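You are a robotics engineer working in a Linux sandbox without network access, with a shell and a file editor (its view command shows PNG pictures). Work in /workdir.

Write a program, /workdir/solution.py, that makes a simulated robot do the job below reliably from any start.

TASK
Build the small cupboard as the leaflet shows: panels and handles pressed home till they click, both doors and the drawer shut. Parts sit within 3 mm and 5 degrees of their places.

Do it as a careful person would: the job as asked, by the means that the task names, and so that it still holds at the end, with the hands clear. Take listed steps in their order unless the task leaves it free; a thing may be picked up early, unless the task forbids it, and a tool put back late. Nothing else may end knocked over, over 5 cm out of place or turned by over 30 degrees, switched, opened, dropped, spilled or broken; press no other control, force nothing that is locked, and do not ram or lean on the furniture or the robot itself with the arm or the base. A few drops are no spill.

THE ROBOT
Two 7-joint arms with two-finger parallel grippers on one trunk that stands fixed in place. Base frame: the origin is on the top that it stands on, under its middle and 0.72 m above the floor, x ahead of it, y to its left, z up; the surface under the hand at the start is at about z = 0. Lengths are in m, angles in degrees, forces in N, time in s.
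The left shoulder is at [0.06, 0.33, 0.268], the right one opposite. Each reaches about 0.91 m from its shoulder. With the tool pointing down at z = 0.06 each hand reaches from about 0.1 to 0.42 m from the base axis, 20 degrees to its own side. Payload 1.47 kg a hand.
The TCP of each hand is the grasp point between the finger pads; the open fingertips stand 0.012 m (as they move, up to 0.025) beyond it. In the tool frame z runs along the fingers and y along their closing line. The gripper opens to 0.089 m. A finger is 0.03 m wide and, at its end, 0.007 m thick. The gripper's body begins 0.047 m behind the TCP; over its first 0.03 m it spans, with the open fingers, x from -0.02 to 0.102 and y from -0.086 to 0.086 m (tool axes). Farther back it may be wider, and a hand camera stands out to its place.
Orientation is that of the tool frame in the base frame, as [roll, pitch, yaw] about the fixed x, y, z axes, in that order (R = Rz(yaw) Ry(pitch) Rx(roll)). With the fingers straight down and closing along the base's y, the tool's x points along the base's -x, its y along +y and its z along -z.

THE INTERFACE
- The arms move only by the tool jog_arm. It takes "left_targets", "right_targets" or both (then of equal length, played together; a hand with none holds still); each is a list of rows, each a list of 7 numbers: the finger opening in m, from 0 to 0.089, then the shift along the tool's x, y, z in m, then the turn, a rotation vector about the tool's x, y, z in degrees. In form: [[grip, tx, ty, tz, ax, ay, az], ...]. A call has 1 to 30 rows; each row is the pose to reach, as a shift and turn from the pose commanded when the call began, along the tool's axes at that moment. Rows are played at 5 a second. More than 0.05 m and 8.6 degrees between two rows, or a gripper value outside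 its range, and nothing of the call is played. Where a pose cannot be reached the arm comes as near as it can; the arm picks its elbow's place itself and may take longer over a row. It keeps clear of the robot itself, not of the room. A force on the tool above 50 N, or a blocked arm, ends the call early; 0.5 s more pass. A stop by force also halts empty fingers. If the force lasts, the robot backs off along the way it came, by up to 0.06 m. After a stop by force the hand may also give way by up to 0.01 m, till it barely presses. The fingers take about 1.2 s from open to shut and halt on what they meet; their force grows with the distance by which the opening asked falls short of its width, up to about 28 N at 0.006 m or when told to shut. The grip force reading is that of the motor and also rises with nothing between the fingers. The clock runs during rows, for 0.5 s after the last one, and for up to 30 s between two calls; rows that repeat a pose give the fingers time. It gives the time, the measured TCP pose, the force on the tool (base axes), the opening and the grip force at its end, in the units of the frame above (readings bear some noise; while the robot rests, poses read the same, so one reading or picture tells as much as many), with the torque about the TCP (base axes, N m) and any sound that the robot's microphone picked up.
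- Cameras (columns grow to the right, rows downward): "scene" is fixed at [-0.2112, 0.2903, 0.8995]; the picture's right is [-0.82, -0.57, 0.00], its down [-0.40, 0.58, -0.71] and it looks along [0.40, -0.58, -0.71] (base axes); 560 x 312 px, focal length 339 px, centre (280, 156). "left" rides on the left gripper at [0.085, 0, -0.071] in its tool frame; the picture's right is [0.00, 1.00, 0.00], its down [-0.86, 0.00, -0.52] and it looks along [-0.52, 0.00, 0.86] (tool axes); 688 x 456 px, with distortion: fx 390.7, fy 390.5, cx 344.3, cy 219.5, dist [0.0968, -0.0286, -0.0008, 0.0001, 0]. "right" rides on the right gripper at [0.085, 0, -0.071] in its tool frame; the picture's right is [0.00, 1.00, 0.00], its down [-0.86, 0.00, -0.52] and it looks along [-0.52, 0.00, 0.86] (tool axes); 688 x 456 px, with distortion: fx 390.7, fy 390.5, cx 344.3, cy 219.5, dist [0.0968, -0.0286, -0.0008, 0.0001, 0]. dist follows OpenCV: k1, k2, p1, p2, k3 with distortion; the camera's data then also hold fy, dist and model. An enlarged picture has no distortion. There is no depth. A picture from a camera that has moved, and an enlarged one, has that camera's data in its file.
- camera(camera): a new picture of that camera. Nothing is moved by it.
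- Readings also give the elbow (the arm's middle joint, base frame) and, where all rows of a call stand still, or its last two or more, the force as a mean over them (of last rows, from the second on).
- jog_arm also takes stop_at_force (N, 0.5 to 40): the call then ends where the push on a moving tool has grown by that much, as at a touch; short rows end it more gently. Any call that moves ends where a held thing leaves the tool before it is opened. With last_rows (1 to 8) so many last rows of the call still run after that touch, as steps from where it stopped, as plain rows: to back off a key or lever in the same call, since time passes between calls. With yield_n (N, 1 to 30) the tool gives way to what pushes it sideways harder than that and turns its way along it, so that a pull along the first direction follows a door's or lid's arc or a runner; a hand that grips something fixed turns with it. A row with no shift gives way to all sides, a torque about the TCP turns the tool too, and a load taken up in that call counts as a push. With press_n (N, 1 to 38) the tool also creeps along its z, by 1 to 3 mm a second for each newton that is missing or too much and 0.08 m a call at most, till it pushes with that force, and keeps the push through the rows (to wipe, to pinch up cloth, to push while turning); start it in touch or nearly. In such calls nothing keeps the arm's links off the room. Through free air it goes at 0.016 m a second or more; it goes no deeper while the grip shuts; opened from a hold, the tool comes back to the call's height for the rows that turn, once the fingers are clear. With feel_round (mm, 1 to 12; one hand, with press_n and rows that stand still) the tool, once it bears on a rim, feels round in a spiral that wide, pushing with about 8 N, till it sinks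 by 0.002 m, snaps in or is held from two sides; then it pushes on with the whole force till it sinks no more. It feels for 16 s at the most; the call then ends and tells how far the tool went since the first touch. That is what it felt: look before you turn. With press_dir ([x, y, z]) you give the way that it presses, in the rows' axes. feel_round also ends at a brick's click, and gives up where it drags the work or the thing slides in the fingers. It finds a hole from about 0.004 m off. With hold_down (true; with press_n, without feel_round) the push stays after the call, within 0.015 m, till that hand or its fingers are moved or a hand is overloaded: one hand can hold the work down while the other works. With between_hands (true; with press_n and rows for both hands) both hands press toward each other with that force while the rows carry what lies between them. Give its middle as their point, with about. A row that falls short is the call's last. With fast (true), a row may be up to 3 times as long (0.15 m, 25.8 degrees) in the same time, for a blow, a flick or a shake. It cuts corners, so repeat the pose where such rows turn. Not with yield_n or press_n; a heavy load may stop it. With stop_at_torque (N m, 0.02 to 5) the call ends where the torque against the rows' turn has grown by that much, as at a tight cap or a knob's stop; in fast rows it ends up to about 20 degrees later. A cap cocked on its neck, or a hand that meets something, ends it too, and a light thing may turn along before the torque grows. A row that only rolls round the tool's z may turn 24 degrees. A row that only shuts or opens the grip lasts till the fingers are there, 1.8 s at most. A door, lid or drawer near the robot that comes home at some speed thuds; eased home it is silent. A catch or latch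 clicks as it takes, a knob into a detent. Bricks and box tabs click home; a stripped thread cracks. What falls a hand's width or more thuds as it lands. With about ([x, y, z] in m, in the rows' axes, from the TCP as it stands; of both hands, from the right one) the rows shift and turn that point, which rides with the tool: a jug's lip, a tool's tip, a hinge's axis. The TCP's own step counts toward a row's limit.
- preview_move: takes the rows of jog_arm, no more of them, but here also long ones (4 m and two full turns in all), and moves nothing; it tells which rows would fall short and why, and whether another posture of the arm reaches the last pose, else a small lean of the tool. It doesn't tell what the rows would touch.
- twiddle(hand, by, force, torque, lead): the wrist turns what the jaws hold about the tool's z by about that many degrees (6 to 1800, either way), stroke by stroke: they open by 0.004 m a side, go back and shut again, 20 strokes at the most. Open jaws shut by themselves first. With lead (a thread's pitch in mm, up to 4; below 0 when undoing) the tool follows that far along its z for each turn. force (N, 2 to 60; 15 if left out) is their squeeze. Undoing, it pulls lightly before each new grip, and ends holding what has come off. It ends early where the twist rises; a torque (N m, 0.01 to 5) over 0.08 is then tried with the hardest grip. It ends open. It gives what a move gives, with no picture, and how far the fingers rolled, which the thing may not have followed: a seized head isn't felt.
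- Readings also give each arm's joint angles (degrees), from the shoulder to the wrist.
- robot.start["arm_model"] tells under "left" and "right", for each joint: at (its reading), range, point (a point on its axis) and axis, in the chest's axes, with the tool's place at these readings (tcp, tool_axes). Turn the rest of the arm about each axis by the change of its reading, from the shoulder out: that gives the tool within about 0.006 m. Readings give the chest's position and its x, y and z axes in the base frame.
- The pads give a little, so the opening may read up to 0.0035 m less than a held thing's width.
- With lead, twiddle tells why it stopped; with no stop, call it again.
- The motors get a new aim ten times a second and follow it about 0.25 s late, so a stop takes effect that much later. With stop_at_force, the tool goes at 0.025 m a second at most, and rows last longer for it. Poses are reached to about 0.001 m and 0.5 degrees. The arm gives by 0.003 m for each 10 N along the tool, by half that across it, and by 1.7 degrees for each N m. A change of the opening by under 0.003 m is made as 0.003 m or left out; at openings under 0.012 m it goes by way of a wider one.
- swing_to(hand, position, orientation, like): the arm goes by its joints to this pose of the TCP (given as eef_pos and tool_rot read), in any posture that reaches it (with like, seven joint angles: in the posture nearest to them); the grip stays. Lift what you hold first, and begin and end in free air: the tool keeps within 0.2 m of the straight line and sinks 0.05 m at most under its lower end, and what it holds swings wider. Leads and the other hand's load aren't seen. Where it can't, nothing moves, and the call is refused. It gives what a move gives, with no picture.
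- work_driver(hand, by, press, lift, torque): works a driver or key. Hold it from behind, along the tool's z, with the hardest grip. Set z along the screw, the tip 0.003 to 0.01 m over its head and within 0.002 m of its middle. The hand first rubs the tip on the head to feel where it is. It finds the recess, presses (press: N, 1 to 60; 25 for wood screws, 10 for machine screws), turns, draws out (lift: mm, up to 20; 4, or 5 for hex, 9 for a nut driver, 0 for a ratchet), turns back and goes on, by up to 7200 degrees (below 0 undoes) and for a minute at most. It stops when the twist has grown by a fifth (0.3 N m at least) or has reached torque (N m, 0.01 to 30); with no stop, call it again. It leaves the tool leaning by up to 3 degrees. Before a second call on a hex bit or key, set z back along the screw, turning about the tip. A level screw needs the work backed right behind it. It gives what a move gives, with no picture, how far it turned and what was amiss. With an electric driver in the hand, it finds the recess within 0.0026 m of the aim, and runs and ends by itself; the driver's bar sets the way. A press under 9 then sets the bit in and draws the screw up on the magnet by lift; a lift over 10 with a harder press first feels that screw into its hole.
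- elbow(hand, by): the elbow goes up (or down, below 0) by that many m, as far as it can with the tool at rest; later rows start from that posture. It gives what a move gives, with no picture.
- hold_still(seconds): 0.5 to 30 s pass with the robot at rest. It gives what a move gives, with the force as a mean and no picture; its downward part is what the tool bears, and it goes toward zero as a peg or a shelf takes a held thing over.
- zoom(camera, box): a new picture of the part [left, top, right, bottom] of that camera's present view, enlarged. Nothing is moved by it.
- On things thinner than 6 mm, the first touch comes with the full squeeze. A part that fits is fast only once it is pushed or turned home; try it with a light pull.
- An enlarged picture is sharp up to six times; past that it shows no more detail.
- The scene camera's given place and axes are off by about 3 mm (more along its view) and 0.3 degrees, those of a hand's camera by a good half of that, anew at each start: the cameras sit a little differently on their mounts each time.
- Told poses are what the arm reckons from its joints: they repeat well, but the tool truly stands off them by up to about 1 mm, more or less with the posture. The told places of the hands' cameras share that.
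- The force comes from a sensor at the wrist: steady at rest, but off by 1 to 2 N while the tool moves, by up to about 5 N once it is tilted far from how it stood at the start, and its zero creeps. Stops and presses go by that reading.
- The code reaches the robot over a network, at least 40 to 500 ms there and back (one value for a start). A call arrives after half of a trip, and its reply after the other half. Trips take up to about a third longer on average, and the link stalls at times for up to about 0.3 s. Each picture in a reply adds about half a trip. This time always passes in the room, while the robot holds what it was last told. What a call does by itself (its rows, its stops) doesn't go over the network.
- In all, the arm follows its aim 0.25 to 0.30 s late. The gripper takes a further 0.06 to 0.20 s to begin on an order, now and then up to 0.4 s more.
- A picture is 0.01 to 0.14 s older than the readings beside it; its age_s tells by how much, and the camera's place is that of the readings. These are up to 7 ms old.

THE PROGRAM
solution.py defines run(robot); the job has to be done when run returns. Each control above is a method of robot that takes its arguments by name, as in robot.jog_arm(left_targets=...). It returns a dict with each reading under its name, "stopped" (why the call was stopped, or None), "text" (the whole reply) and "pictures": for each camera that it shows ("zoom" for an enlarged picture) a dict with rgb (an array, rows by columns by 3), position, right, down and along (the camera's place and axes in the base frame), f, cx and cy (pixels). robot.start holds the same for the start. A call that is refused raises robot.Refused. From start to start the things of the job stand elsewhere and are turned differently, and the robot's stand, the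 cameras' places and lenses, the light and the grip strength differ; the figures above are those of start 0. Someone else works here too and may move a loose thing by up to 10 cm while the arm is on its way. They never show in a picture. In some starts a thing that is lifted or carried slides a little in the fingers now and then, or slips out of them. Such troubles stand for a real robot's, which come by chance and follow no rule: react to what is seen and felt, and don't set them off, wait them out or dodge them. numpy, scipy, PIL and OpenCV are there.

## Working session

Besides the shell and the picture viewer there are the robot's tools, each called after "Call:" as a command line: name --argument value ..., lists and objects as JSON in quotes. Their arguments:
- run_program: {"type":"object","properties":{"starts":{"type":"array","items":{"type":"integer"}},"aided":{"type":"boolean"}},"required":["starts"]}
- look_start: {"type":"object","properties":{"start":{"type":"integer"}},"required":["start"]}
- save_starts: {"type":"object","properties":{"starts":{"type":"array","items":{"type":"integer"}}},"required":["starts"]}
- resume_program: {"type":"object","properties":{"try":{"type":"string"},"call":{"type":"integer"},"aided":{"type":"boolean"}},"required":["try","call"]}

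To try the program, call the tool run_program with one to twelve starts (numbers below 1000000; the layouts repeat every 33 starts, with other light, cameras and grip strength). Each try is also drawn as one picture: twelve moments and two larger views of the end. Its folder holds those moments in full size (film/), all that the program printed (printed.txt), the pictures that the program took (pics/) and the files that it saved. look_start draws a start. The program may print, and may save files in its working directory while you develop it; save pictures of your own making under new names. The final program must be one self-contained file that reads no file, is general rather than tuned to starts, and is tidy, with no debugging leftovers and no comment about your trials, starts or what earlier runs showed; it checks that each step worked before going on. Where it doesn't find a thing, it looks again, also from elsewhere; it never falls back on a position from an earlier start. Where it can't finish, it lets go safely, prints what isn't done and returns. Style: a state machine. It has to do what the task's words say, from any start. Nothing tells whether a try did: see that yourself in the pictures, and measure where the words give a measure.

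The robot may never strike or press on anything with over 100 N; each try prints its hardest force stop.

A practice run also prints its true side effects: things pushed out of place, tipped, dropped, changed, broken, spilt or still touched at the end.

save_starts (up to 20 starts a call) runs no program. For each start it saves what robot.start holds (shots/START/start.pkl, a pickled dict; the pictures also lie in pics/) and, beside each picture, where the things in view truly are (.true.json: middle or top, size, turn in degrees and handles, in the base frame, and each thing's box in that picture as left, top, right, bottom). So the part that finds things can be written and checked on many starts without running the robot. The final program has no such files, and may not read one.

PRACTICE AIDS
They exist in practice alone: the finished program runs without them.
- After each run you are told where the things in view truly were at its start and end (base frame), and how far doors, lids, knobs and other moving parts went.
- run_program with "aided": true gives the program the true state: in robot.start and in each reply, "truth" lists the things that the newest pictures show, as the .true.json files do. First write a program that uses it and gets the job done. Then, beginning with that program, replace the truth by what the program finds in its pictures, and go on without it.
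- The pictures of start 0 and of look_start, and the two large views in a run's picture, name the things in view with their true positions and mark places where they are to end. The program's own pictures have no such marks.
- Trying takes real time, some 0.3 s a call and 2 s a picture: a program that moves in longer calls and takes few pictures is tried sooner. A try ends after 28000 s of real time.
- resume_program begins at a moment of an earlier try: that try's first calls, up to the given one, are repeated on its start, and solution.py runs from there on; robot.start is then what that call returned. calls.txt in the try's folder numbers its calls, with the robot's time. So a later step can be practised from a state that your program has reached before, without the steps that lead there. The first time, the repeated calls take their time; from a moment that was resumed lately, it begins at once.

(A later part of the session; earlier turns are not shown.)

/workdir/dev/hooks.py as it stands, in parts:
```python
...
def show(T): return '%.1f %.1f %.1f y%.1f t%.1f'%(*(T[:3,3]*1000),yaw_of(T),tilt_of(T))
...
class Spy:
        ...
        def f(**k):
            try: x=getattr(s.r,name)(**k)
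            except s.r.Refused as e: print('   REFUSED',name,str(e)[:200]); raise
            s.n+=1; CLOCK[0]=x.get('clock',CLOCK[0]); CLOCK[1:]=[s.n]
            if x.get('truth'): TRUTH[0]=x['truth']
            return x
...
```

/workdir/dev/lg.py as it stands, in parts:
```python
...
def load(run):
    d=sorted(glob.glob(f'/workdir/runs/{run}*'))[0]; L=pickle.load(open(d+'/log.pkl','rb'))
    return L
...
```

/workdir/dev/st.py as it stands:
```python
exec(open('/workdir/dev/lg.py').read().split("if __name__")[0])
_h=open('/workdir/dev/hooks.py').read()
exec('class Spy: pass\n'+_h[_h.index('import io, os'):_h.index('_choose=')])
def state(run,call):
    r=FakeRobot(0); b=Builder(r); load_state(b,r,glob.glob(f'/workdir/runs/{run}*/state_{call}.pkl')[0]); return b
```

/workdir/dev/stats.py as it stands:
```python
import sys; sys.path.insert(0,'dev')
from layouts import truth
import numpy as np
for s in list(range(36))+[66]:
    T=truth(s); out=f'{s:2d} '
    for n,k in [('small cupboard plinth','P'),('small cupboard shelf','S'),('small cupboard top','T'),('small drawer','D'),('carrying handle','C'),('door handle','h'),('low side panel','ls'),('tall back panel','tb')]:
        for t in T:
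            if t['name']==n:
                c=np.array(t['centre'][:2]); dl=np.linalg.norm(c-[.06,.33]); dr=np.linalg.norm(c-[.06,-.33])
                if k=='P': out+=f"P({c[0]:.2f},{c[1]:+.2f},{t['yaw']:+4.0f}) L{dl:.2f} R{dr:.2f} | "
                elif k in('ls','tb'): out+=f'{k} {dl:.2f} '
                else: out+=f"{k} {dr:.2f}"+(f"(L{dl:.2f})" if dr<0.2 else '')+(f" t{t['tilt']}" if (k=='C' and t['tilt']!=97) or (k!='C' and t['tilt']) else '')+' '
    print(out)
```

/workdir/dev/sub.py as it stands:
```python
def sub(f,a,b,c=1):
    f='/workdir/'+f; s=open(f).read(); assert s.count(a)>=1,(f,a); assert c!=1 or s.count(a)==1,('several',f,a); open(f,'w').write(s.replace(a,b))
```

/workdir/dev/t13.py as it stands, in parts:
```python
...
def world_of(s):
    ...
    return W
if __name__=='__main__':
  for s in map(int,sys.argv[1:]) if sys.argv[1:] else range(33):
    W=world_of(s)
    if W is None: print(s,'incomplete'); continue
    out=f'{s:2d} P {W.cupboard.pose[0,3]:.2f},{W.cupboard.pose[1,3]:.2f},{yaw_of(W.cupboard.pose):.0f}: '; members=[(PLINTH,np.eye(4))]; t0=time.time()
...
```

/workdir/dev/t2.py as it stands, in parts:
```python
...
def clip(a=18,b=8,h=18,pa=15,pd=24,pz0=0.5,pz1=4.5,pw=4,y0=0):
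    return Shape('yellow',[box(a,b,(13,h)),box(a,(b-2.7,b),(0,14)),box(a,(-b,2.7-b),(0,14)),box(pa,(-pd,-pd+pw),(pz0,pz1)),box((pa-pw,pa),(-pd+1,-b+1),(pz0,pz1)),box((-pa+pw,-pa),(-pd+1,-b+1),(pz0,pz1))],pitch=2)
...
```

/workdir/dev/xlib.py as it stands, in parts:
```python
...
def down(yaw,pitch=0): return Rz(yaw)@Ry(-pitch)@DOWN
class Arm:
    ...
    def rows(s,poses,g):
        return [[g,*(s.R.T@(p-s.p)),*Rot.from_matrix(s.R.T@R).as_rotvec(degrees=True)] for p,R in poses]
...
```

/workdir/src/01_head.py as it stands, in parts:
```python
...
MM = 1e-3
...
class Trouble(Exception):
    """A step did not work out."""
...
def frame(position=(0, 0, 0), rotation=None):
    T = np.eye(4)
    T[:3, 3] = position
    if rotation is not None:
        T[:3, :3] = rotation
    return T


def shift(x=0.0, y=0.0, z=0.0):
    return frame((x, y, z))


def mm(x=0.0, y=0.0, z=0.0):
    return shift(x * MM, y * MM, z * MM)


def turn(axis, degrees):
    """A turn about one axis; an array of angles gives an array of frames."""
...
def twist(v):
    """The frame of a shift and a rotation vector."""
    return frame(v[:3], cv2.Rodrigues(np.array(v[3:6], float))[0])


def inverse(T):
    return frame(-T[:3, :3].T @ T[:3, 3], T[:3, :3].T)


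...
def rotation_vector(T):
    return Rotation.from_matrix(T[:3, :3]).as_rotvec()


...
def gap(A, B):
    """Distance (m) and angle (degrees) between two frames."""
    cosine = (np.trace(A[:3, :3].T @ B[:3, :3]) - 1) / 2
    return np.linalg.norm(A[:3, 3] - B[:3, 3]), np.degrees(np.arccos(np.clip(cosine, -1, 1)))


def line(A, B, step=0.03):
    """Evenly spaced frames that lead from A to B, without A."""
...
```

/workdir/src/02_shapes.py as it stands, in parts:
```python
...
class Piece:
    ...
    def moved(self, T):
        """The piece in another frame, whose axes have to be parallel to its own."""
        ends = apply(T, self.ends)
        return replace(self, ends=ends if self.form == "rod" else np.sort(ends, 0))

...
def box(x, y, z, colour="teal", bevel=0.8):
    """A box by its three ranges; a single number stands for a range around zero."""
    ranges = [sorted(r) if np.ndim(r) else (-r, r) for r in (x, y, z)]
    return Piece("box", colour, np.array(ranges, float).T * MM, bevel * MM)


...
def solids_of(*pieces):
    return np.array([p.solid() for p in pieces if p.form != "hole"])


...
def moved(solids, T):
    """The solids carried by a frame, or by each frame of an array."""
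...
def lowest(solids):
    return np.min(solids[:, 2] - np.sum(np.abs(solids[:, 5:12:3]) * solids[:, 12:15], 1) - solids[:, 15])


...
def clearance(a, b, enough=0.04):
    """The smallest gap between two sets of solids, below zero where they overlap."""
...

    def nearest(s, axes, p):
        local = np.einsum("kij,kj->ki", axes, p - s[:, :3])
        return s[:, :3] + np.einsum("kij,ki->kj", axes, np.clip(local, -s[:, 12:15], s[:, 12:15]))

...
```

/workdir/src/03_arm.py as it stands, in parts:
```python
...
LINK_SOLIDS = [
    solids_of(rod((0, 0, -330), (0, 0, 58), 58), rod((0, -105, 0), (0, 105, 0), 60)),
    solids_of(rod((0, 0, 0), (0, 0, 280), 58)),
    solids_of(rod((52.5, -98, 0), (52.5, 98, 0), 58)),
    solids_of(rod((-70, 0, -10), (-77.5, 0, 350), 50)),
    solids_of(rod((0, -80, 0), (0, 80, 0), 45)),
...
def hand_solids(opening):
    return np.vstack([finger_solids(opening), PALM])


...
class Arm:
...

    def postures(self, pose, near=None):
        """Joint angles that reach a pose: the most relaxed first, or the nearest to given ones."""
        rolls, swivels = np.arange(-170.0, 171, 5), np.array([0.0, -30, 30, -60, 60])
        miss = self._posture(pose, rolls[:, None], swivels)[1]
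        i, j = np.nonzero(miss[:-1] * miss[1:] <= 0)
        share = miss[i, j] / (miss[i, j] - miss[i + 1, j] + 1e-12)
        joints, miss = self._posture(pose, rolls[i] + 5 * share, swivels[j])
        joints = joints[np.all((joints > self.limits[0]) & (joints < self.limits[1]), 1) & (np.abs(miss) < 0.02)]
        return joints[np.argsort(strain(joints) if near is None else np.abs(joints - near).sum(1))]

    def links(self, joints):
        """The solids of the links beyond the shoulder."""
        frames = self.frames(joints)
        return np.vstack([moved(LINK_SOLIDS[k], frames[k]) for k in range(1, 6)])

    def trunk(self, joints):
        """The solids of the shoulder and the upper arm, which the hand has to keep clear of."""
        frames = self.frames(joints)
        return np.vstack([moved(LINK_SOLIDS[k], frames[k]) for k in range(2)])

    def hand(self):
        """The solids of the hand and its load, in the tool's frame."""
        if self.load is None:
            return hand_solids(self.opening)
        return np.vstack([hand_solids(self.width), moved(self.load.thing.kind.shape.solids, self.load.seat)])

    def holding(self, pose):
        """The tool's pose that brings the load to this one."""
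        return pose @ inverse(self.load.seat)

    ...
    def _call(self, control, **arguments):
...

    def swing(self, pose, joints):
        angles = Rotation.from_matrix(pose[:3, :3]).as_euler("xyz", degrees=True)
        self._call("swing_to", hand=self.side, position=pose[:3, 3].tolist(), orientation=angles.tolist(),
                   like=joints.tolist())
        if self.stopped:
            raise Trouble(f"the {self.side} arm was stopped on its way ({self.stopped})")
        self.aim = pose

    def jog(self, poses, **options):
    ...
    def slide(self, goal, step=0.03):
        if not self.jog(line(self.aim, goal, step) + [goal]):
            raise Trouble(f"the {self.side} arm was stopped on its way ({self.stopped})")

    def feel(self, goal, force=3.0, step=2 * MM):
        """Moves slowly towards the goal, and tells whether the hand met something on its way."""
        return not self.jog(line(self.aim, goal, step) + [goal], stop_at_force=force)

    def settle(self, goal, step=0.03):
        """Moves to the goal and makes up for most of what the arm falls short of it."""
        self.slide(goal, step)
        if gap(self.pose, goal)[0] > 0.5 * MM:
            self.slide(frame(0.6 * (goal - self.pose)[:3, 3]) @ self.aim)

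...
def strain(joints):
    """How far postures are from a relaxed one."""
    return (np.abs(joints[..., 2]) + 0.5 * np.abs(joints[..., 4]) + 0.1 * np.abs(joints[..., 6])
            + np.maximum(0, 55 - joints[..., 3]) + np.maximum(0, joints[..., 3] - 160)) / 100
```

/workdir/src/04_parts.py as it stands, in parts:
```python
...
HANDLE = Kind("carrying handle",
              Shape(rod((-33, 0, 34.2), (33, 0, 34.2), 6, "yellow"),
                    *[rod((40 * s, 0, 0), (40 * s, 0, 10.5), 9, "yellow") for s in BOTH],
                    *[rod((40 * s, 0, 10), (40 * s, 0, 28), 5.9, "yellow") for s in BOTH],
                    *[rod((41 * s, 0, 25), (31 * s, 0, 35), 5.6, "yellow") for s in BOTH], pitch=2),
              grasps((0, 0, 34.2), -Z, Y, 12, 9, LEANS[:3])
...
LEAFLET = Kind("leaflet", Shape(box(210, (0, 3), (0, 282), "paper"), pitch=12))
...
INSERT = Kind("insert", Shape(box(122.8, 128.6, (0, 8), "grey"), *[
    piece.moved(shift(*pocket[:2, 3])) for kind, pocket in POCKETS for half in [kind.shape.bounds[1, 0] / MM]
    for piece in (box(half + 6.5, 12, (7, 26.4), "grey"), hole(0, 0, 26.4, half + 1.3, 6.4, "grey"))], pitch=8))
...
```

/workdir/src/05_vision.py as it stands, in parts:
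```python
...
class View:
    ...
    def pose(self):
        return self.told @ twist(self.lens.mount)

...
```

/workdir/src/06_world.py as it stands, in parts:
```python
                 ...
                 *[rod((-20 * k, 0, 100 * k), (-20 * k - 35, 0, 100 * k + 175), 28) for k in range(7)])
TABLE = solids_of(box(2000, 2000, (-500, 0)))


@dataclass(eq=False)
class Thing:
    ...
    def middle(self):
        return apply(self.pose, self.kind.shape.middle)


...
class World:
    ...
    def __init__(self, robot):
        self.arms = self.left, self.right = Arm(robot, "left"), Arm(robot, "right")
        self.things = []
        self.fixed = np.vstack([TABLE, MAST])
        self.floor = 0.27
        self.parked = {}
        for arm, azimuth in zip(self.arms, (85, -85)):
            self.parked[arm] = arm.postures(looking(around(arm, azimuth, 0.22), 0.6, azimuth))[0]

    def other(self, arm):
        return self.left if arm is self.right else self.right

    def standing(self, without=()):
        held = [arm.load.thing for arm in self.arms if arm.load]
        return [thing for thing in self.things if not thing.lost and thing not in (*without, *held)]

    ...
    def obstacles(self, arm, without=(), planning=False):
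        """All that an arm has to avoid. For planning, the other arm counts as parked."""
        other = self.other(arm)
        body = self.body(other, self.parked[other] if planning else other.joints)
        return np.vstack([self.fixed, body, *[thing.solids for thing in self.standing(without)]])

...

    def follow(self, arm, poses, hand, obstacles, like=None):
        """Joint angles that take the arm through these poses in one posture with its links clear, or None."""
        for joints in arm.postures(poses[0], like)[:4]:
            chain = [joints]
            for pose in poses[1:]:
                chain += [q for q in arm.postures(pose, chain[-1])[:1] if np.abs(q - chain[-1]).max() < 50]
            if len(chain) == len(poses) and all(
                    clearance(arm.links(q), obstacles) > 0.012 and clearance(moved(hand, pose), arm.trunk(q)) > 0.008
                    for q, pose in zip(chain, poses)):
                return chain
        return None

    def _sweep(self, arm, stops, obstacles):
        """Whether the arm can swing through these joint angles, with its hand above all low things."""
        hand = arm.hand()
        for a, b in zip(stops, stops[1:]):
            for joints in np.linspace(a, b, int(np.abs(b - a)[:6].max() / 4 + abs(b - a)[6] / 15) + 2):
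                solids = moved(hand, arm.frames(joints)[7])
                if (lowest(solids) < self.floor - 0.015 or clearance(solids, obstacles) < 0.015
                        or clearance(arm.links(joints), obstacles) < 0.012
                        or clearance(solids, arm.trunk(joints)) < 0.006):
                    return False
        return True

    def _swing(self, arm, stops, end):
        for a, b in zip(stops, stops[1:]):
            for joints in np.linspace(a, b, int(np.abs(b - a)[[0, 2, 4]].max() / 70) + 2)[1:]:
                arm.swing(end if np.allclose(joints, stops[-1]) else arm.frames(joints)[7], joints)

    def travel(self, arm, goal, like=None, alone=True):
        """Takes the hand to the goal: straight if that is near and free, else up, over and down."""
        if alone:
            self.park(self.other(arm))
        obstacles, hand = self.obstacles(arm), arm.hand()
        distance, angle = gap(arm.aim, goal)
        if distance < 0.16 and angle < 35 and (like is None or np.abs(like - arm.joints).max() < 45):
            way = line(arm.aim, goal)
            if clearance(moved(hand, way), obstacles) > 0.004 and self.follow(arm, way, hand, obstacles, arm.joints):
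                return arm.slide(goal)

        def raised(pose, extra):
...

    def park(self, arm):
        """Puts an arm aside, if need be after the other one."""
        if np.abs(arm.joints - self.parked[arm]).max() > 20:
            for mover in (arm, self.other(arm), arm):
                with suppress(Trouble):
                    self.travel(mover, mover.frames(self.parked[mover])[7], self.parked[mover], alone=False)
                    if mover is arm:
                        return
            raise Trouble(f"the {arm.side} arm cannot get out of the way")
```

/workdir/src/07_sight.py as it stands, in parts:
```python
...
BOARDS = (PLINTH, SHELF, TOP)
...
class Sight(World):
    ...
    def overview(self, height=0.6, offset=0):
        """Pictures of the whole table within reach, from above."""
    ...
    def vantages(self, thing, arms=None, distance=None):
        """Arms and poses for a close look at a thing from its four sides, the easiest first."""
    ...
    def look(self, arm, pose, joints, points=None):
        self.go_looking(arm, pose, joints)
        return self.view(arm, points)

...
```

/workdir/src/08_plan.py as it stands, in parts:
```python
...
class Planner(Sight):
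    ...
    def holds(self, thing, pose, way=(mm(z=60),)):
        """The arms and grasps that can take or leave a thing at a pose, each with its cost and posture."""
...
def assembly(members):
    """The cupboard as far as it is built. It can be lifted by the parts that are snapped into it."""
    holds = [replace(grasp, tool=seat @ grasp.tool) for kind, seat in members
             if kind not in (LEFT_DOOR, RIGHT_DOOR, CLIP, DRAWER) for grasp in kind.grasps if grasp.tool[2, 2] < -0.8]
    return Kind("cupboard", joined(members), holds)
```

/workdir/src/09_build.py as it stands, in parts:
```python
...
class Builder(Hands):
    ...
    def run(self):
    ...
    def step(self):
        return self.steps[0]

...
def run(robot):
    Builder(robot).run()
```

```bash
cd /workdir && cat > dev/t18.py <<'E'
exec(open('/workdir/dev/st.py').read())
b=state('021',434)
for t in b.things: print(t.kind.name,show(t.pose))
h=next(t for t in b.things if t.kind is HANDLE)
print(h.pose, h.middle)
for (arm,i),(c,q) in b.holds(h,h.pose).items(): print(arm.side,i,round(c,2),q)
for i,g in enumerate(HANDLE.grasps):
    T=h.pose@g.tool
    if T[2,2]<-.5:
        print(i,T[:3,3],T[:3,2],T[:3,0],[ (a.side,len(a.postures(T))) for a in b.arms])
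        for a in b.arms:
            for q in a.postures(T)[:3]: print('    ',a.side,np.int32(q),'trunk %.3f'%clearance(moved(hand_solids(g.opening),T),a.trunk(q)),'links %.3f'%clearance(a.links(q),b.obstacles(a,[h],True)))
E
python dev/t18.py; python dev/stats.py | head -50
```

```text
leaflet 543.49 131.84 0.00 yaw -90.98 tilt 20.00
insert 364.55 333.79 0.00 yaw -96.80 tilt 0.00
drawer 631.98 -334.34 0.00 yaw 84.52 tilt 0.00
carrying handle 177.24 -350.11 10.25 yaw 114.56 tilt 97.21
cupboard 276.61 102.11 0.00 yaw 172.04 tilt 0.00
[[-0.42  0.11  0.9   0.18]
 [ 0.91  0.05  0.41 -0.35]
 [ 0.    0.99 -0.13  0.01]
 [ 0.    0.    0.    1.  ]] [ 0.2  -0.34  0.01]
right 6 1.51 [ 71.7  -14.21 -60.   166.35 148.59 -24.08 107.06]
right 8 1.83 [ -33.8    14.96    0.    151.61 -158.43  -37.07   11.69]
right 9 1.48 [ 71.7  -14.21 -60.   166.35 148.59 -24.08 -72.94]
right 11 2.19 [ 31.55   4.1   30.   171.96 131.16 -29.42  -4.84]
6 [ 0.21 -0.34  0.03] [-0. -0. -1.] [-0.42  0.91  0.  ] [('left', 3), ('right', 2)]
     left [  77   56    0   64    0   58 -167] trunk 0.040 links -0.028
     left [  60   60   30   63  -29   62 -154] trunk 0.040 links -0.009
     left [  48   72   60   61  -59   73 -145] trunk 0.040 links 0.002
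     right [ -76  -14   60  166 -148  -24   19] trunk 0.014 links 0.040
     right [ 71 -14 -60 166 148 -24 107] trunk 0.017 links 0.040
7 [ 0.21 -0.34  0.03] [ 0.18 -0.38 -0.91] [-0.38  0.82 -0.42] [('left', 4), ('right', 2)]
     left [  77   43    0   98  -19   14 -150] trunk 0.040 links 0.002
     left [  52   48   30   93  -60   26 -126] trunk 0.040 links 0.002
     left [125  66 -60  92  77  38 151] trunk 0.040 links -0.073
     right [ 90   4 -30 170 137 -26 167] trunk 0.011 links 0.040
     right [117   9 -60 168 146 -23 154] trunk 0.013 links 0.040
8 [ 0.21 -0.34  0.03] [-0.18  0.38 -0.91] [-0.38  0.82  0.42] [('left', 0), ('right', 3)]
     right [ -33   14    0  151 -158  -37   11] trunk 0.040 links 0.040
     right [  -6   16  -30  153 -148  -39   -1] trunk 0.040 links 0.040
     right [  20   25  -60  155 -134  -47  -18] trunk 0.040 links 0.040
9 [ 0.21 -0.34  0.03] [-0. -0. -1.] [ 0.42 -0.91 -0.  ] [('left', 5), ('right', 2)]
     left [77 56  0 64  0 58 12] trunk 0.040 links -0.028
     left [ 94  60 -30  63  29  62  -1] trunk 0.040 links -0.047
     left [ 60  60  30  63 -29  62  25] trunk 0.040 links -0.009
     right [ 71 -14 -60 166 148 -24 -72] trunk 0.017 links 0.040
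     right [ -76  -14   60  166 -148  -24 -160] trunk 0.014 links 0.040
10 [ 0.21 -0.34  0.03] [-0.18  0.38 -0.91] [ 0.38 -0.82 -0.42] [('left', 0), ('right', 1)]
     right [  20   25  -60  155 -134  -47  161] trunk 0.040 links 0.040
11 [ 0.21 -0.34  0.03] [ 0.18 -0.38 -0.91] [ 0.38 -0.82  0.42] [('left', 5), ('right', 5)]
     left [ 77  43   0  98 -19  14  29] trunk 0.040 links 0.002
     left [105  49 -30  96  40  19 -11] trunk 0.040 links 0.003
     left [ 52  48  30  93 -60  26  53] trunk 0.040 links 0.002
     right [ 61   3   0 171 133 -28  -8] trunk 0.013 links 0.040
     right [ 31   4  30 171 131 -29  -4] trunk 0.013 links 0.040
     right [ 90   4 -30 170 137 -26 -12] trunk 0.011 links 0.040
 0 P(0.32,-0.31,+137) L0.69 R0.26 | S 0.26 T 0.41 D 0.65 C 0.50 h 0.48 h 0.50 ls 0.30 ls 0.41 tb 0.50 
 1 P(0.34,-0.25, +34) L0.65 R0.29 | S 0.20(L0.84) T 0.32 D 0.55 C 0.51 h 0.41 h 0.47 ls 0.26 ls 0.38 tb 0.43 
 2 P(0.35,+0.12,-179) L0.36 R0.54 | S 0.21 T 0.46 D 0.49 C 0.38 h 0.19(L0.79) h 0.17(L0.73) ls 0.18 ls 0.21 tb 0.40 
 3 P(0.23,-0.33,+163) L0.68 R0.17 | S 0.23 T 0.41 D 0.56 C 0.44 h 0.44 h 0.31 ls 0.36 ls 0.48 tb 0.50 
 4 P(0.24,+0.13, -90) L0.27 R0.49 | S 0.27 T 0.41 D 0.41 C 0.23 h 0.27 h 0.14(L0.64) ls 0.17 ls 0.17 tb 0.38 
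 5 P(0.25,-0.07, -69) L0.45 R0.32 | S 0.46 T 0.35 D 0.37 C 0.22 h 0.14(L0.56) h 0.14(L0.70) ls 0.15 ls 0.24 tb 0.37 
 6 P(0.42,-0.25,-155) L0.68 R0.37 | S 0.19(L0.84) T 0.43 D 0.60 C 0.44 h 0.50 h 0.40 ls 0.29 ls 0.41 tb 0.44 
 7 P(0.28,+0.10,+173) L0.31 R0.49 | S 0.24 T 0.41 D 0.53 C 0.14(L0.68) h 0.41 h 0.33 ls 0.22 ls 0.19 tb 0.41 
 8 P(0.31,-0.06, -30) L0.46 R0.37 | S 0.25 T 0.42 D 0.52 C 0.16(L0.82) h 0.23 h 0.20(L0.54) ls 0.16 ls 0.25 tb 0.38 
 9 P(0.28,-0.27, +14) L0.64 R0.23 | S 0.20 T 0.33 D 0.54 C 0.58 h 0.21 h 0.39 ls 0.33 ls 0.45 tb 0.44 
10 P(0.22,-0.19, +52) L0.54 R0.21 | S 0.21 T 0.39 D 0.59 C 0.31 h 0.42 h 0.39 tb 0.44 
11 P(0.38,-0.28,-116) L0.69 R0.32 | S 0.46 T 0.38 D 0.65 C 0.55 h 0.20(L0.81) h 0.16(L0.82) ls 0.29 ls 0.42 tb 0.42 
12 P(0.29,-0.09,+177) L0.48 R0.33 | T 0.38 D 0.49 C 0.33 h 0.12(L0.77) ls 0.21 ls 0.29 tb 0.44 
13 P(0.24,+0.10,-164) L0.29 R0.47 | S 0.28 T 0.53 D 0.41 C 0.17(L0.78) h 0.13(L0.57) h 0.12(L0.63) ls 0.24 ls 0.20 tb 0.42 
14 P(0.22,-0.04,+165) L0.40 R0.34 | S 0.24 T 0.39 D 0.54 C 0.22 h 0.41 h 0.14(L0.53) ls 0.14 ls 0.23 tb 0.36 
15 P(0.41,-0.28,  -1) L0.70 R0.36 | S 0.24 T 0.41 D 0.58 C 0.46 h 0.17(L0.62) h 0.32 ls 0.26 ls 0.35 tb 0.47 
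16 P(0.25,-0.29,  +3) L0.65 R0.20 | S 0.23 T 0.41 D 0.60 C 0.45 h 0.38 h 0.55 tb 0.41 
17 P(0.46,-0.14, -80) L0.62 R0.44 | S 0.18(L0.67) T 0.38 D 0.51 C 0.28 h 0.16(L0.82) h 0.21 ls 0.18 ls 0.30 tb 0.35 
18 P(0.26,-0.30, -97) L0.66 R0.20 | S 0.19(L0.83) T 0.37 D 0.61 C 0.50 h 0.35 h 0.49 ls 0.22 ls 0.29 tb 0.44 
19 P(0.20,-0.19, -68) L0.54 R0.20 | S 0.17(L0.78) T 0.36 D 0.49 C 0.37 h 0.53 h 0.58 ls 0.21 ls 0.33 tb 0.36 
20 P(0.31,-0.25, -39) L0.63 R0.27 | S 0.26 T 0.42 D 0.57 C 0.35 h 0.15(L0.80) h 0.43 tb 0.54 
21 P(0.19,-0.01,  -1) L0.37 R0.34 | S 0.31 T 0.41 D 0.51 C 0.18(L0.50) h 0.14(L0.76) ls 0.14 ls 0.20 tb 0.37 
22 P(0.45,+0.08, +91) L0.46 R0.56 | S 0.34 T 0.40 D 0.48 C 0.21 h 0.35 ls 0.14 ls 0.19 tb 0.37 
23 P(0.37,-0.29, +57) L0.69 R0.31 | S 0.22 T 0.41 D 0.58 C 0.47 h 0.62 h 0.39 ls 0.26 ls 0.38 tb 0.43 
24 P(0.17,+0.01, +18) L0.34 R0.36 | S 0.21 T 0.43 D 0.52 C 0.25 h 0.22 h 0.28 ls 0.17 ls 0.25 tb 0.40 
25 P(0.41,+0.09,-161) L0.42 R0.55 | S 0.31 T 0.45 D 0.45 C 0.21 h 0.22 h 0.17(L0.68) ls 0.28 ls 0.18 tb 0.40 
26 P(0.21,-0.00,-153) L0.36 R0.36 | S 0.26 T 0.47 D 0.43 C 0.12(L0.75) h 0.16(L0.56) h 0.23 ls 0.13 ls 0.19 tb 0.36 
27 P(0.30,-0.31, +83) L0.68 R0.24 | S 0.27 T 0.41 D 0.50 C 0.39 h 0.51 h 0.46 ls 0.33 ls 0.45 tb 0.46 
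28 P(0.38,-0.04,  +8) L0.49 R0.44 | S 0.20(L0.56) T 0.37 D 0.40 C 0.22 h 0.31 h 0.11(L0.74) ls 0.14 ls 0.21 tb 0.37 
29 P(0.28,-0.31, +34) L0.68 R0.23 | S 0.25 T 0.34 D 0.60 C 0.47 h 0.39 h 0.30 ls 0.29 ls 0.41 tb 0.42 
30 P(0.20,+0.09,-146) L0.28 R0.44 | S 0.29 T 0.58 D 0.54 C 0.30 ls 0.17 ls 0.13 tb 0.35 
31 P(0.33,+0.15,  -3) L0.32 R0.55 | S 0.37 T 0.48 D 0.40 C 0.15(L0.52) h 0.41 ls 0.21 ls 0.15 tb 0.38 
32 P(0.21,+0.09, +77) L0.28 R0.45 | S 0.19(L0.50) T 0.44 D 0.54 C 0.25 h 0.33 h 0.28 ls 0.22 ls 0.18 tb 0.41 
33 P(0.32,-0.31,+137) L0.69 R0.26 | S 0.26 T 0.41 D 0.65 C 0.50 h 0.48 h 0.50 ls 0.30 ls 0.41 tb 0.50 
34 P(0.34,-0.25, +34) L0.65 R0.29 | S 0.20(L0.84) T 0.32 D 0.55 C 0.51 h 0.47 ls 0.26 ls 0.38 tb 0.43 
35 P(0.35,+0.12,-179) L0.36 R0.54 | S 0.21 T 0.46 D 0.49 C 0.38 h 0.19(L0.79) h 0.17(L0.73) ls 0.18 ls 0.21 tb 0.40 
66 P(0.32,-0.31,+137) L0.69 R0.26 | S 0.26 T 0.41 D 0.65 C 0.50 h 0.48 h 0.50 ls 0.30 ls 0.41 tb 0.50 
```

```bash
cd /workdir && grep -H -A2 -B2 REFUSED runs/*/printed.txt | cut -c1-330 | tail -20; tail -12 runs/021_start40/printed.txt | cut -c1-220; python - <<'E'
import pickle
d=pickle.load(open('shots/0/start.pkl','rb'))
print(d.keys()); print(d['arm_model']['right'])
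E
```

```text
runs/020_start40/printed.txt-  v69 cand 0.35 cupboa 364,89,173t90 | 0.30 cupboa 177,105,89t81 | 0.30 cupboa 204,45,135t81 | 0.26 cupboa 202,168,46t81 | 0.16 cupboa 184,109,176t90
runs/020_start40/printed.txt-Trouble: the cupboard is not to be found.
runs/020_start40/printed.txt:   REFUSED swing_to it found no way there; nothing moved
runs/020_start40/printed.txt-Trouble: the right arm cannot move as asked (it found no way there; nothing moved).
runs/020_start40/printed.txt-END calls 545 clock 1136 real 1565 cpu 188 views 70
   #428 l press z238.8 F[-0.6 -0.2 29.7] w22.1  ['snap']
   #429 l press z238.9 F[-1.  -2.8  1.7] w22.1  
The top is in. True
  v1 l observe cupboard [-0.4 -0.4  0. ] [0. 0. 0.] q0.61 err [0.3 0.9] 0.0 
   truth: cup [-0.4 -0.9] 0.0 | top [  0.   0. 214.] y0 t0
#434 t802 PLAN carrying handle right g9 cost 3.2 final False q [ 71 -14 -60 166 148 -24 -72] -> [ 67 -15 -30 168 133  74 -77]
Trouble: the right arm cannot get at the carrying handle.
#435 t813 PLAN carrying handle right g9 cost 3.2 final False q [ 71 -14 -60 166 148 -24 -72] -> [ 67 -15 -30 168 133  74 -77]
Trouble: the right arm cannot get at the carrying handle.
#435 t813 PLAN carrying handle right g9 cost 3.2 final False q [ 71 -14 -60 166 148 -24 -72] -> [ 67 -15 -30 168 133  74 -77]
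Trouble: the right arm cannot get at the carrying handle.
END calls 435 clock 813 real 127 cpu 16 views 2
dict_keys(['stopped', 'text', 'clock', 'left_eef_pos', 'left_tool_rot', 'left_ft_force', 'left_torque', 'left_width', 'left_finger_force', 'left_joint angles', 'left_elbow', 'right_eef_pos', 'right_tool_rot', 'right_ft_force', 'right_torque', 'right_width', 'right_finger_force', 'right_joint angles', 'right_elbow', 'chest position', 'chest axes', 'pictures', 'arm_model'])
{'at': [-87.71, -15.07, -0.98, 122.17, -0.3, 72.93, 91.39], 'range': [[-175.0, 175.0], [-116.0, 118.0], [-175.0, 175.0], [-3.0, 181.0], [-175.0, 175.0], [-95.0, 178.0], [-175.0, 175.0]], 'point': [[0.06, -0.33, 0.0], [0.06, -0.33, 0.0], [0.057, -0.2539, 0.283], [0.0581, -0.3046, 0.2966], [0.0664, -0.6546, 0.27], [0.0664, -0.6546, 0.27], [0.0682, -0.7305, 0.1729]], 'axis': [[0.0, 0.0, 1.0], [0.9992, 0.0399, 0.0], [-0.0104, 0.2598, 0.9656], [0.9997, 0.0234, 0.0045], [0.0237, -0.9555, -0.294], [0.9997, 0.0249, -0.0005], [-0.0005, 0.0006, -1.0]], 'slides': [False, False, False, False, False, False, False], 'tcp': [0.0682, -0.7304, 0.0231], 'tool_axes': [[-1.0, -0.0006, 0.0005], [-0.0006, 1.0, 0.0006], [-0.0005, 0.0006, -1.0]]}
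```

```bash
cd /workdir && ls runs/021_start40 | head -30; grep -n swing_to runs/021_start40/calls.txt | tail -5 | cut -c1-300; tail -5 runs/021_start40/calls.txt | cut -c1-300; du -sh runs; df -h /workdir | tail -1
```

```text
calls.txt
film
film.png
log.pkl
pics
printed.txt
solution.py
state_407.pkl
state_434.pkl
state_435.pkl
406:406 754.9 s swing_to
409:409 760.1 s swing_to
416:416 772.1 s swing_to
417:417 774.7 s swing_to
433:433 802.0 s swing_to
431 797.2 s jog_arm
432 798.9 s jog_arm
433 802.0 s swing_to
434 802.1 s zoom
435 812.8 s jog_arm
543M	runs
/dev/vda        252G  2.1G   80G   3% /
```

```bash
cd /workdir && python - <<'E'
import sys; sys.path.insert(0,'dev')
from sub import sub
s=open('src/06_world.py').read()
i=s.index('    def follow(self'); j=s.index('    def park(self')
s=s[:i]+'''    def follow(self, arm, poses, hand, obstacles, like=None):
        """Joint angles that take the arm through these poses in one posture with its links clear, or None."""
        choices = cache(lambda k: arm.postures(poses[k]))
        for first in choices(0)[:12] if like is None else nearest(choices(0), like, 60)[:6]:
            chain = [first]
            while len(chain) < len(poses) and len(following := nearest(choices(len(chain)), chain[-1], 45)):
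                chain.append(following[0])
            if len(chain) == len(poses) and arm.fits(np.array(chain), hand, obstacles):
                return chain
        return None

    def way_up(self, arm, pose, like, obstacles):
        """The pose and posture straight above a pose where the hand is in the open, or as near to that as
        the arm can go; None if it cannot be at the pose."""
        hand, poses = arm.hand(), [pose]
        while len(poses) < 12 and (lowest(solids := moved(hand, poses[-1])) < self.floor
                                   or clearance(solids, obstacles) < OPEN):
            if clearance(moved(hand, above := mm(z=25) @ poses[-1]), obstacles) < min(0, clearance(solids, obstacles)):
                break
            poses.append(above)
        for count in range(len(poses), 0, -1):
            if chain := self.follow(arm, poses[:count], hand, obstacles, like):
                return poses[count - 1], chain[-1]
        return None

    def route(self, arm, end, obstacles):
        """Postures through which the arm can swing to the given one. Except close to the two ends, the
        hand stays above all low things and well away from the others."""
        hand, start = arm.hand(), arm.joints
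        ends = arm.frames(np.array([start, end]))[7]
        lows = [lowest(moved(hand, pose)) for pose in ends]

        def free(a, b):
            joints = np.linspace(a, b, int(np.max(np.abs(b - a) / [3, 3, 3, 3, 5, 5, 10])) + 2)[1:]
            tools = arm.frames(joints)[7]
            away = np.linalg.norm(tools[:, None, :3, 3] - ends[:, :3, 3], axis=2)
            solids = moved(hand, tools)
            solids[:, 15] += np.repeat(np.minimum(0.3 * away.min(1), 0.8 * OPEN), len(hand))
            tools[:, 2, 3] -= np.minimum(self.floor, np.min(lows + 0.4 * away, 1)) - 0.015
            return (lowest(moved(hand, tools)) > 0 and clearance(solids, obstacles, MM) > 0
                    and arm.fits(joints, hand, obstacles, 0.7))

        trees = [[start]], [[end]]
        tips = [tree[0] for tree in trees]
        for attempt in range(300):
            if len(tips) == 2 and free(tips[0][-1], tips[1][-1]):
                stops, way = tips[0] + tips[1][::-1], [start]
                while len(stops) > 1:
                    stops = stops[next((k for k in range(len(stops) - 1, 1, -1) if free(stops[0], stops[k])), 1):]
                    way.append(stops[0])
                return way
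            detour = self.random.normal([0, -1, 0, 0, 0, 0, 0], [1, 0.7, 0.7, 1, 1, 1, 1]) * min(8 + attempt, 45)
            target = np.clip(start + self.random.uniform() * (end - start) + detour, *arm.limits)
            tips = []
            for tree in trees:
                branch = min(tree, key=lambda branch: np.abs(branch[-1] - target).sum())
                steps = (branch[-1] + share * (target - branch[-1]) for share in (1, 0.5, 0.2))
                if (step := next((step for step in steps if free(branch[-1], step)), None)) is not None:
                    tree.append(branch + [step])
                    tips.append(tree[-1])
        raise Trouble(f"the {arm.side} arm finds no free way")

    def travel(self, arm, goal, like=None, alone=True):
        """Takes the hand to the goal: straight if that is near and free, else up, over and down."""
        if alone:
            self.park(self.other(arm))
        obstacles, hand = self.obstacles(arm), arm.hand()
        distance, angle = gap(arm.aim, goal)
        if distance < 0.16 and angle < 35 and (like is None or np.abs(like - arm.joints).max() < 45):
            way = line(arm.aim, goal)
            if clearance(moved(hand, way), obstacles) > 0.004 and self.follow(arm, way, hand, obstacles, arm.joints):
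                return arm.slide(goal)
        if not (coming := self.way_up(arm, goal, like, obstacles)):
            raise Trouble(f"the {arm.side} arm cannot get there")
        if (leaving := self.way_up(arm, arm.aim, arm.joints, obstacles)) and leaving[0] is not arm.aim:
            arm.slide(leaving[0])
        for joints in self.route(arm, coming[1], obstacles)[1:]:
            arm.swing(joints, coming[0] if joints is coming[1] else None)
        return None if coming[0] is goal else arm.slide(goal)

'''+s[j:]
s=s.replace('''TABLE = solids_of(box(2000, 2000, (-500, 0)))
''','''TABLE = solids_of(box(2000, 2000, (-500, 0)))
OPEN = 0.03
''').replace('''        self.floor = 0.27
''','''        self.floor = 0.27
        self.random = np.random.default_rng(0)
''')
open('src/06_world.py','w').write(s)
sub('src/03_arm.py','''    def postures(self, pose, near=None):
        """Joint angles that reach a pose: the most relaxed first, or the nearest to given ones."""
        rolls, swivels = np.arange(-170.0, 171, 5), np.array([0.0, -30, 30, -60, 60])''','''    def postures(self, pose):
        """Joint angles that reach a pose, the most relaxed first."""
        rolls, swivels = np.arange(-170.0, 171, 5), np.arange(-90.0, 91, 15)''')
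sub('src/03_arm.py','''np.argsort(strain(joints) if near is None else np.abs(joints - near).sum(1))]''','''np.argsort(strain(joints))]''')
sub('src/03_arm.py','''    def hand(self):''','''    def fits(self, joints, hand, obstacles, caution=1.0):
        """Whether in all these postures the links are clear of the obstacles, and the hand of its own arm."""
        frames = self.frames(joints)
        return (all(clearance(moved(hand, np.linalg.inv(frames[k]) @ frames[7]), LINK_SOLIDS[k], 0.01) > 0.008 * caution
                    for k in range(2)) and clearance(self.links(joints), obstacles, 0.015) > 0.012 * caution)

    def hand(self):''')
sub('src/03_arm.py','''    def swing(self, pose, joints):
        angles = Rotation.from_matrix(pose[:3, :3]).as_euler("xyz", degrees=True)
        self._call("swing_to", hand=self.side, position=pose[:3, 3].tolist(), orientation=angles.tolist(),
                   like=joints.tolist())
        if self.stopped:
            raise Trouble(f"the {self.side} arm was stopped on its way ({self.stopped})")
        self.aim = pose
''','''    def swing(self, joints, pose=None):
        """Turns all joints evenly to these angles, in stages if the way is long."""
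        stages = int(np.max(np.abs(joints - self.joints) / [70, 50, 70, 70, 70, 70, 400])) + 1
        for stage in np.linspace(self.joints, joints, stages + 1)[1:]:
            goal = pose if pose is not None and np.allclose(stage, joints) else self.frames(stage)[7]
            angles = Rotation.from_matrix(goal[:3, :3]).as_euler("xyz", degrees=True)
            self._call("swing_to", hand=self.side, position=goal[:3, 3].tolist(), orientation=angles.tolist(),
                       like=stage.tolist())
            if self.stopped:
                raise Trouble(f"the {self.side} arm was stopped on its way ({self.stopped})")
            self.aim = goal
''')
open('src/03_arm.py','a').write('''
def nearest(choices, joints, most):
    """The postures in which no joint is farther than `most` from the given angles, the nearest first."""
    apart = np.abs(choices - joints)
    return choices[[k for k in np.argsort(apart.sum(1)) if apart[k].max() < most]]

''')
sub('src/02_shapes.py','def nearest(s, axes, p)','def closest(s, axes, p)')
sub('src/02_shapes.py','nearest(','closest(',9)
E
tail -c 700 src/03_arm.py; grep -n "postures(" src/*.py
cat > dev/dry.py <<'E'
# kinematic dry run of the whole Builder; perception stubbed by truth
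exec(open('/workdir/dev/t13.py').read().split("if __name__")[0])
import traceback
class Sim(FakeRobot):
    def __init__(s,start):
        super().__init__(start); s.t=0; s.n=0; s.notes=[]; s.grasp=None; s.vias=0
    def bind(s,b): s.b=b; s.q={a.side:a.joints.copy() for a in b.arms}; s.cmd={a.side:a.pose.copy() for a in b.arms}; s.w={a.side:a.width for a in b.arms}; s.arm={a.side:a for a in b.arms}
    def reply(s,side,pose):
        s.n+=1
        return {f'{side}_eef_pos':pose[:3,3],f'{side}_tool_rot':Rotation.from_matrix(pose[:3,:3]).as_euler('xyz',degrees=True),f'{side}_joint angles':s.q[side],f'{side}_width':s.w[side],f'{side}_ft_force':np.zeros(3)}
    def ik(s,a,q,T):
        for _ in range(25):
            F=a.frames(q); e=np.r_[(T-F[7])[:3,3],.3*rotation_vector(T@inverse(F[7]))]
            if np.abs(e).max()<2e-4: break
            ax=np.array([f[:3,2-k%2] for k,f in enumerate(F[:7])])*a.signs[:,None]
            J=np.c_[np.cross(ax,F[7][:3,3]-np.array([f[:3,3] for f in F[:7]])),.3*ax].T
            d=J.T@np.linalg.solve(J@J.T+1e-4*np.eye(6),e)
            J=J*~(((q<=a.limits[0]-5)&(d<0))|((q>=a.limits[1]+5)&(d>0))); d=J.T@np.linalg.solve(J@J.T+1e-4*np.eye(6),e)
            q=np.clip(q+np.clip(np.degrees(d),-10,10),a.limits[0]-5,a.limits[1]+5)
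        return q,np.abs(e).max()
    def note(s,x):
        x+=' in '+'>'.join(f.name for f in traceback.extract_stack() if f.filename=='<string>' and f.name not in('note','_call','jog','jog_arm','run','<module>','one'))+' '+s.b.step.kind.name if s.b.steps else ''
        if x not in s.notes: s.notes.append(x)
    def jog_arm(s,left_targets=None,right_targets=None,**k):
        side='left' if left_targets else 'right'; rows=left_targets or right_targets; a=s.arm[side]; base=s.cmd[side]; prev=base; Q=[]
        for r in rows:
            T=base@twist(np.r_[r[1:4],np.radians(r[4:7])]); d,an=gap(prev,T); assert d<=.05 and an<=8.6,(d,an); prev=T
            s.q[side],e=s.ik(a,s.q[side],T); Q.append(s.q[side]); s.t+=max(.2,d/.025 if 'stop_at_force' in k else 0)
            if e>.002: s.note('SHORT')
        if not a.fits(np.array(Q),a.hand(),s.b.obstacles(a,[s.b.move.thing] if s.b.move else []),0): s.note('LINKS')
        s.cmd[side]=T; s.t+=.9; s.w[side]=max(rows[-1][0],s.grasp.width if s.grasp and s.b.move.arm is a else 0)
        return s.reply(side,T)
    def swing_to(s,hand,position,orientation,like):
        s.t+=1.2+np.abs(s.q[hand]-like).max()/70; s.q[hand]=np.array(like); s.cmd[hand]=frame(position,Rotation.from_euler('xyz',orientation,degrees=True).as_matrix()); return s.reply(hand,s.cmd[hand])
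class Dry(Builder):
    def view(s,*a,**k): s.robot.t+=1; s.views+=1
    def observe(s,thing,arm): s.view(); s.note(thing,thing.pose,arm); return True
    def calibrate(s,arm):
        if not arm.lens.calibrated:
            v,t=max([(s.vantages(t,[arm]),t) for t in s.standing() if t is s.cupboard or t.kind in BOARDS],key=lambda o:(min(len(o[0]),3),o[1] is s.cupboard))
            if len(v)<3: s.robot.note('CAL%d'%len(v))
            for x in sorted(v,key=lambda v:v[2][6]): s.look(*x)
            arm.lens.calibrated=True
    def look_around(s):
        s.overview(); W=s.W; s.things,s.insert,s.cupboard,s.fixed,s.floor,s.bare=W.things,W.insert,W.cupboard,W.fixed,W.floor,W.bare
        for t in s.things:
            if t.kind in BOARDS: s.look(*s.vantages(t)[0])
        return s.choose
    def choose(s):
        while s.steps and not s.count(s.step.kind): st=s.steps.pop(0); s.members.append((st.kind,st.seat)); s.cupboard.kind=assembly(s.members); s.out+='? '
        return super().choose()
    def take(s,m):
        s.robot.grasp=m.grasp; super().take(m); s.out+=m.arm.side[0].upper()+('%.0f'%(m.grasp.cost*10) if m.grasp.cost else '')+('cup' if m.thing is s.cupboard else '')+(' ' if m.final else '>')
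    def let_go(s,arm): s.robot.grasp=None; super().let_go(arm)
    def lower(s,arm,goal,shifts=None): arm.settle(arm.holding(mm(z=14)@goal)); arm.feel(arm.holding(goal)); return np.zeros(3)
    def press(s,*a): s.robot.t+=5; return True
    def route(s,*a):
        t=time.time(); r=super().route(*a); s.robot.vias+=len(r)-2; s.slow=max(s.slow,time.time()-t); return r
def one(n,verbose=False,jitter=0):
    W=world_of(n%33)
    if W is None: print(n,'incomplete'); return
    if n>=33:
        rng=np.random.default_rng(n)
        for t in W.things:
            if t.pocket is None and t.kind not in(INSERT,LEAFLET):
                for k in range(20):
                    old=t.pose; c=frame(t.middle*[1,1,0]); t.pose=shift(*rng.uniform(-.05,.05,2))@c@turn('z',rng.uniform(-30,30))@inverse(c)@old
                    if clearance(t.solids,np.vstack([o.solids for o in W.things if o is not t]))>.015 and min(np.linalg.norm((t.middle-a.shoulder)[:2]) for a in W.arms)>(.19 if t.kind in BOARDS else .115) and t.middle[0]>.1: break
                    t.pose=old
    r=Sim(n%33); b=Dry(r); b.W=W; b.robot=r; r.bind(b); b.out=''; b.views=0; b.slow=0; t0=time.time()
    global print
    import builtins; msgs=[]; print=lambda *a,**k:msgs.append(' '.join(map(str,a)))
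    try: b.run()
    except Exception: msgs.append('Trouble '+traceback.format_exc()[-600:])
    print=builtins.print
    print('%2d %s| left %d calls %d t%.0f views %d vias %d slow %.1f cpu %.0f'%(n,b.out,len(b.steps),r.n,r.t,b.views,r.vias,b.slow,time.time()-t0),*['\n      '+m for m in dict.fromkeys(r.notes+[m for m in msgs if 'Trouble' in m])],flush=True)
    return b
if __name__=='__main__':
    for n in map(int,sys.argv[1:]): one(n)
E
OMP_NUM_THREADS=1 python dev/dry.py 7 0
```

```text
 area[0] + [[0], [60]],
                           area[1] - [[60], [0]])
        return self.robot.zoom(camera=self.side, box=area.ravel().tolist())["pictures"]["zoom"]


def strain(joints):
    """How far postures are from a relaxed one."""
    return (np.abs(joints[..., 2]) + 0.5 * np.abs(joints[..., 4]) + 0.1 * np.abs(joints[..., 6])
            + np.maximum(0, 55 - joints[..., 3]) + np.maximum(0, joints[..., 3] - 160)) / 100



def nearest(choices, joints, most):
    """The postures in which no joint is farther than `most` from the given angles, the nearest first."""
    apart = np.abs(choices - joints)
    return choices[[k for k in np.argsort(apart.sum(1)) if apart[k].max() < most]]

src/03_arm.py:97:    def postures(self, pose):
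src/06_world.py:62:            self.parked[arm] = arm.postures(looking(around(arm, azimuth, 0.22), 0.6, azimuth))[0]
src/06_world.py:89:        choices = cache(lambda k: arm.postures(poses[k]))  File "/workdir/dev/dry.py", line 71
    global print
    ^^^^^^^^^^^^
SyntaxError: name 'print' is used prior to global declaration
```

```bash
cd /workdir && python - <<'E'
import sys; sys.path.insert(0,'dev')
from sub import sub
sub('dev/dry.py','    global print\n','')
sub('dev/dry.py','def one(n,verbose=False,jitter=0):\n','def one(n,verbose=False,jitter=0):\n    global print\n')
sub('src/03_arm.py','/ 100\n\n\n\ndef','/ 100\n\n\ndef')
E
export OMP_NUM_THREADS=1 OPENBLAS_NUM_THREADS=1; python dev/dry.py 7 0
```

```text
 7 L L L L L R R L L R L L R>L R | left 0 calls 345 t793 views 54 vias 9 slow 0.1 cpu 13
 0 R R L R R R R R R R R R R>R R | left 0 calls 330 t759 views 51 vias 3 slow 0.2 cpu 11
```

```bash
cd /workdir && export OMP_NUM_THREADS=1 OPENBLAS_NUM_THREADS=1; (python dev/dry.py $(seq 1 2 31) > /tmp/a.txt & python dev/dry.py $(seq 2 2 32) > /tmp/b.txt; wait); cat /tmp/a.txt /tmp/b.txt | cut -c1-200
```

```text
 1 R L L R R R R R R R R R R>R R | left 0 calls 326 t750 views 51 vias 6 slow 0.1 cpu 13
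 3 R R Rcup>R10 R L R R R R R R10 R R>R R | left 0 calls 344 t789 views 52 vias 6 slow 0.1 cpu 13
5 incomplete
 7 L L L L L R R L L R L L R>L R | left 0 calls 345 t793 views 54 vias 9 slow 0.1 cpu 16
 9 L R10 R R R R R R10 R R R R R>R R | left 0 calls 319 t734 views 49 vias 5 slow 0.1 cpu 11
11 R R R R R R10 R R R R R R R>R R | left 0 calls 312 t713 views 47 vias 10 slow 0.1 cpu 12
13 L L L L L L10 L18 L L R L L R10>L R10 R10 | left 0 calls 349 t802 views 53 vias 9 slow 0.9 cpu 23 
      Trouble: the right arm finds no free way.
15 R R R R R R10 R R R R R R R>R R | left 0 calls 310 t717 views 47 vias 7 slow 0.1 cpu 17
17 incomplete
19 incomplete
21 R R L L L R ? R R R L10 L L10>L R | left 0 calls 331 t760 views 52 vias 6 slow 0.2 cpu 18
23 L R R R R R R R R R R R R>R Rcup>R | left 0 calls 330 t762 views 51 vias 10 slow 0.1 cpu 14
25 L L L L L L R R L L L L L>L R | left 0 calls 323 t746 views 50 vias 4 slow 0.2 cpu 13 
      LINKS in fetch>take>settle>slide door handle 
      LINKS in fetch>take>feel door handle 
      LINKS in fetch>take>grip door handle 
      LINKS in fetch>take>slide door handle
27 L R R R R R R R R R R R R>R R | left 0 calls 310 t723 views 48 vias 4 slow 0.1 cpu 13
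29 L R10 R R R R R R R R R R R>R R | left 0 calls 320 t740 views 48 vias 5 slow 0.1 cpu 17
31 L L L L L L ? L L L L L L>L L | left 0 calls 289 t678 views 45 vias 4 slow 0.1 cpu 10 
      LINKS in fetch>take>feel low side 
      LINKS in fetch>take>slide low side
2 incomplete
4 incomplete
 6 R R R R R R R R R R R R R>R R | left 0 calls 313 t720 views 47 vias 7 slow 0.1 cpu 11
8 incomplete
10 L R10 R L L R R R10 R R10 R R R>R R | left 0 calls 338 t780 views 53 vias 4 slow 0.0 cpu 12
12 L L L L L R18 ? ? R R R R R>R R | left 0 calls 282 t656 views 44 vias 8 slow 0.1 cpu 11
14 incomplete
16 L Lcup>R10 R R10 R R10 R R R R R R R>R R | left 0 calls 331 t762 views 48 vias 6 slow 0.1 cpu 12 
      CAL2 in measure tall back
18 incomplete
20 L L R L R R R R R R R R R>R R | left 0 calls 329 t767 views 53 vias 9 slow 0.1 cpu 13
22 L L L L L R ? R L R L10 L L>L Lcup>R | left 0 calls 329 t760 views 53 vias 9 slow 0.2 cpu 14
24 L L L L L L10>L R L L L | left 4 calls 252 t588 views 43 vias 2 slow 0.0 cpu 19 
      Trouble: the right arm cannot get at the low side.
26 incomplete
28 incomplete
30 L L L L R ? ? R L | left 5 calls 178 t414 views 36 vias 1 slow 0.0 cpu 8 
      Trouble: the left arm cannot get at the low side.
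32 incomplete
```

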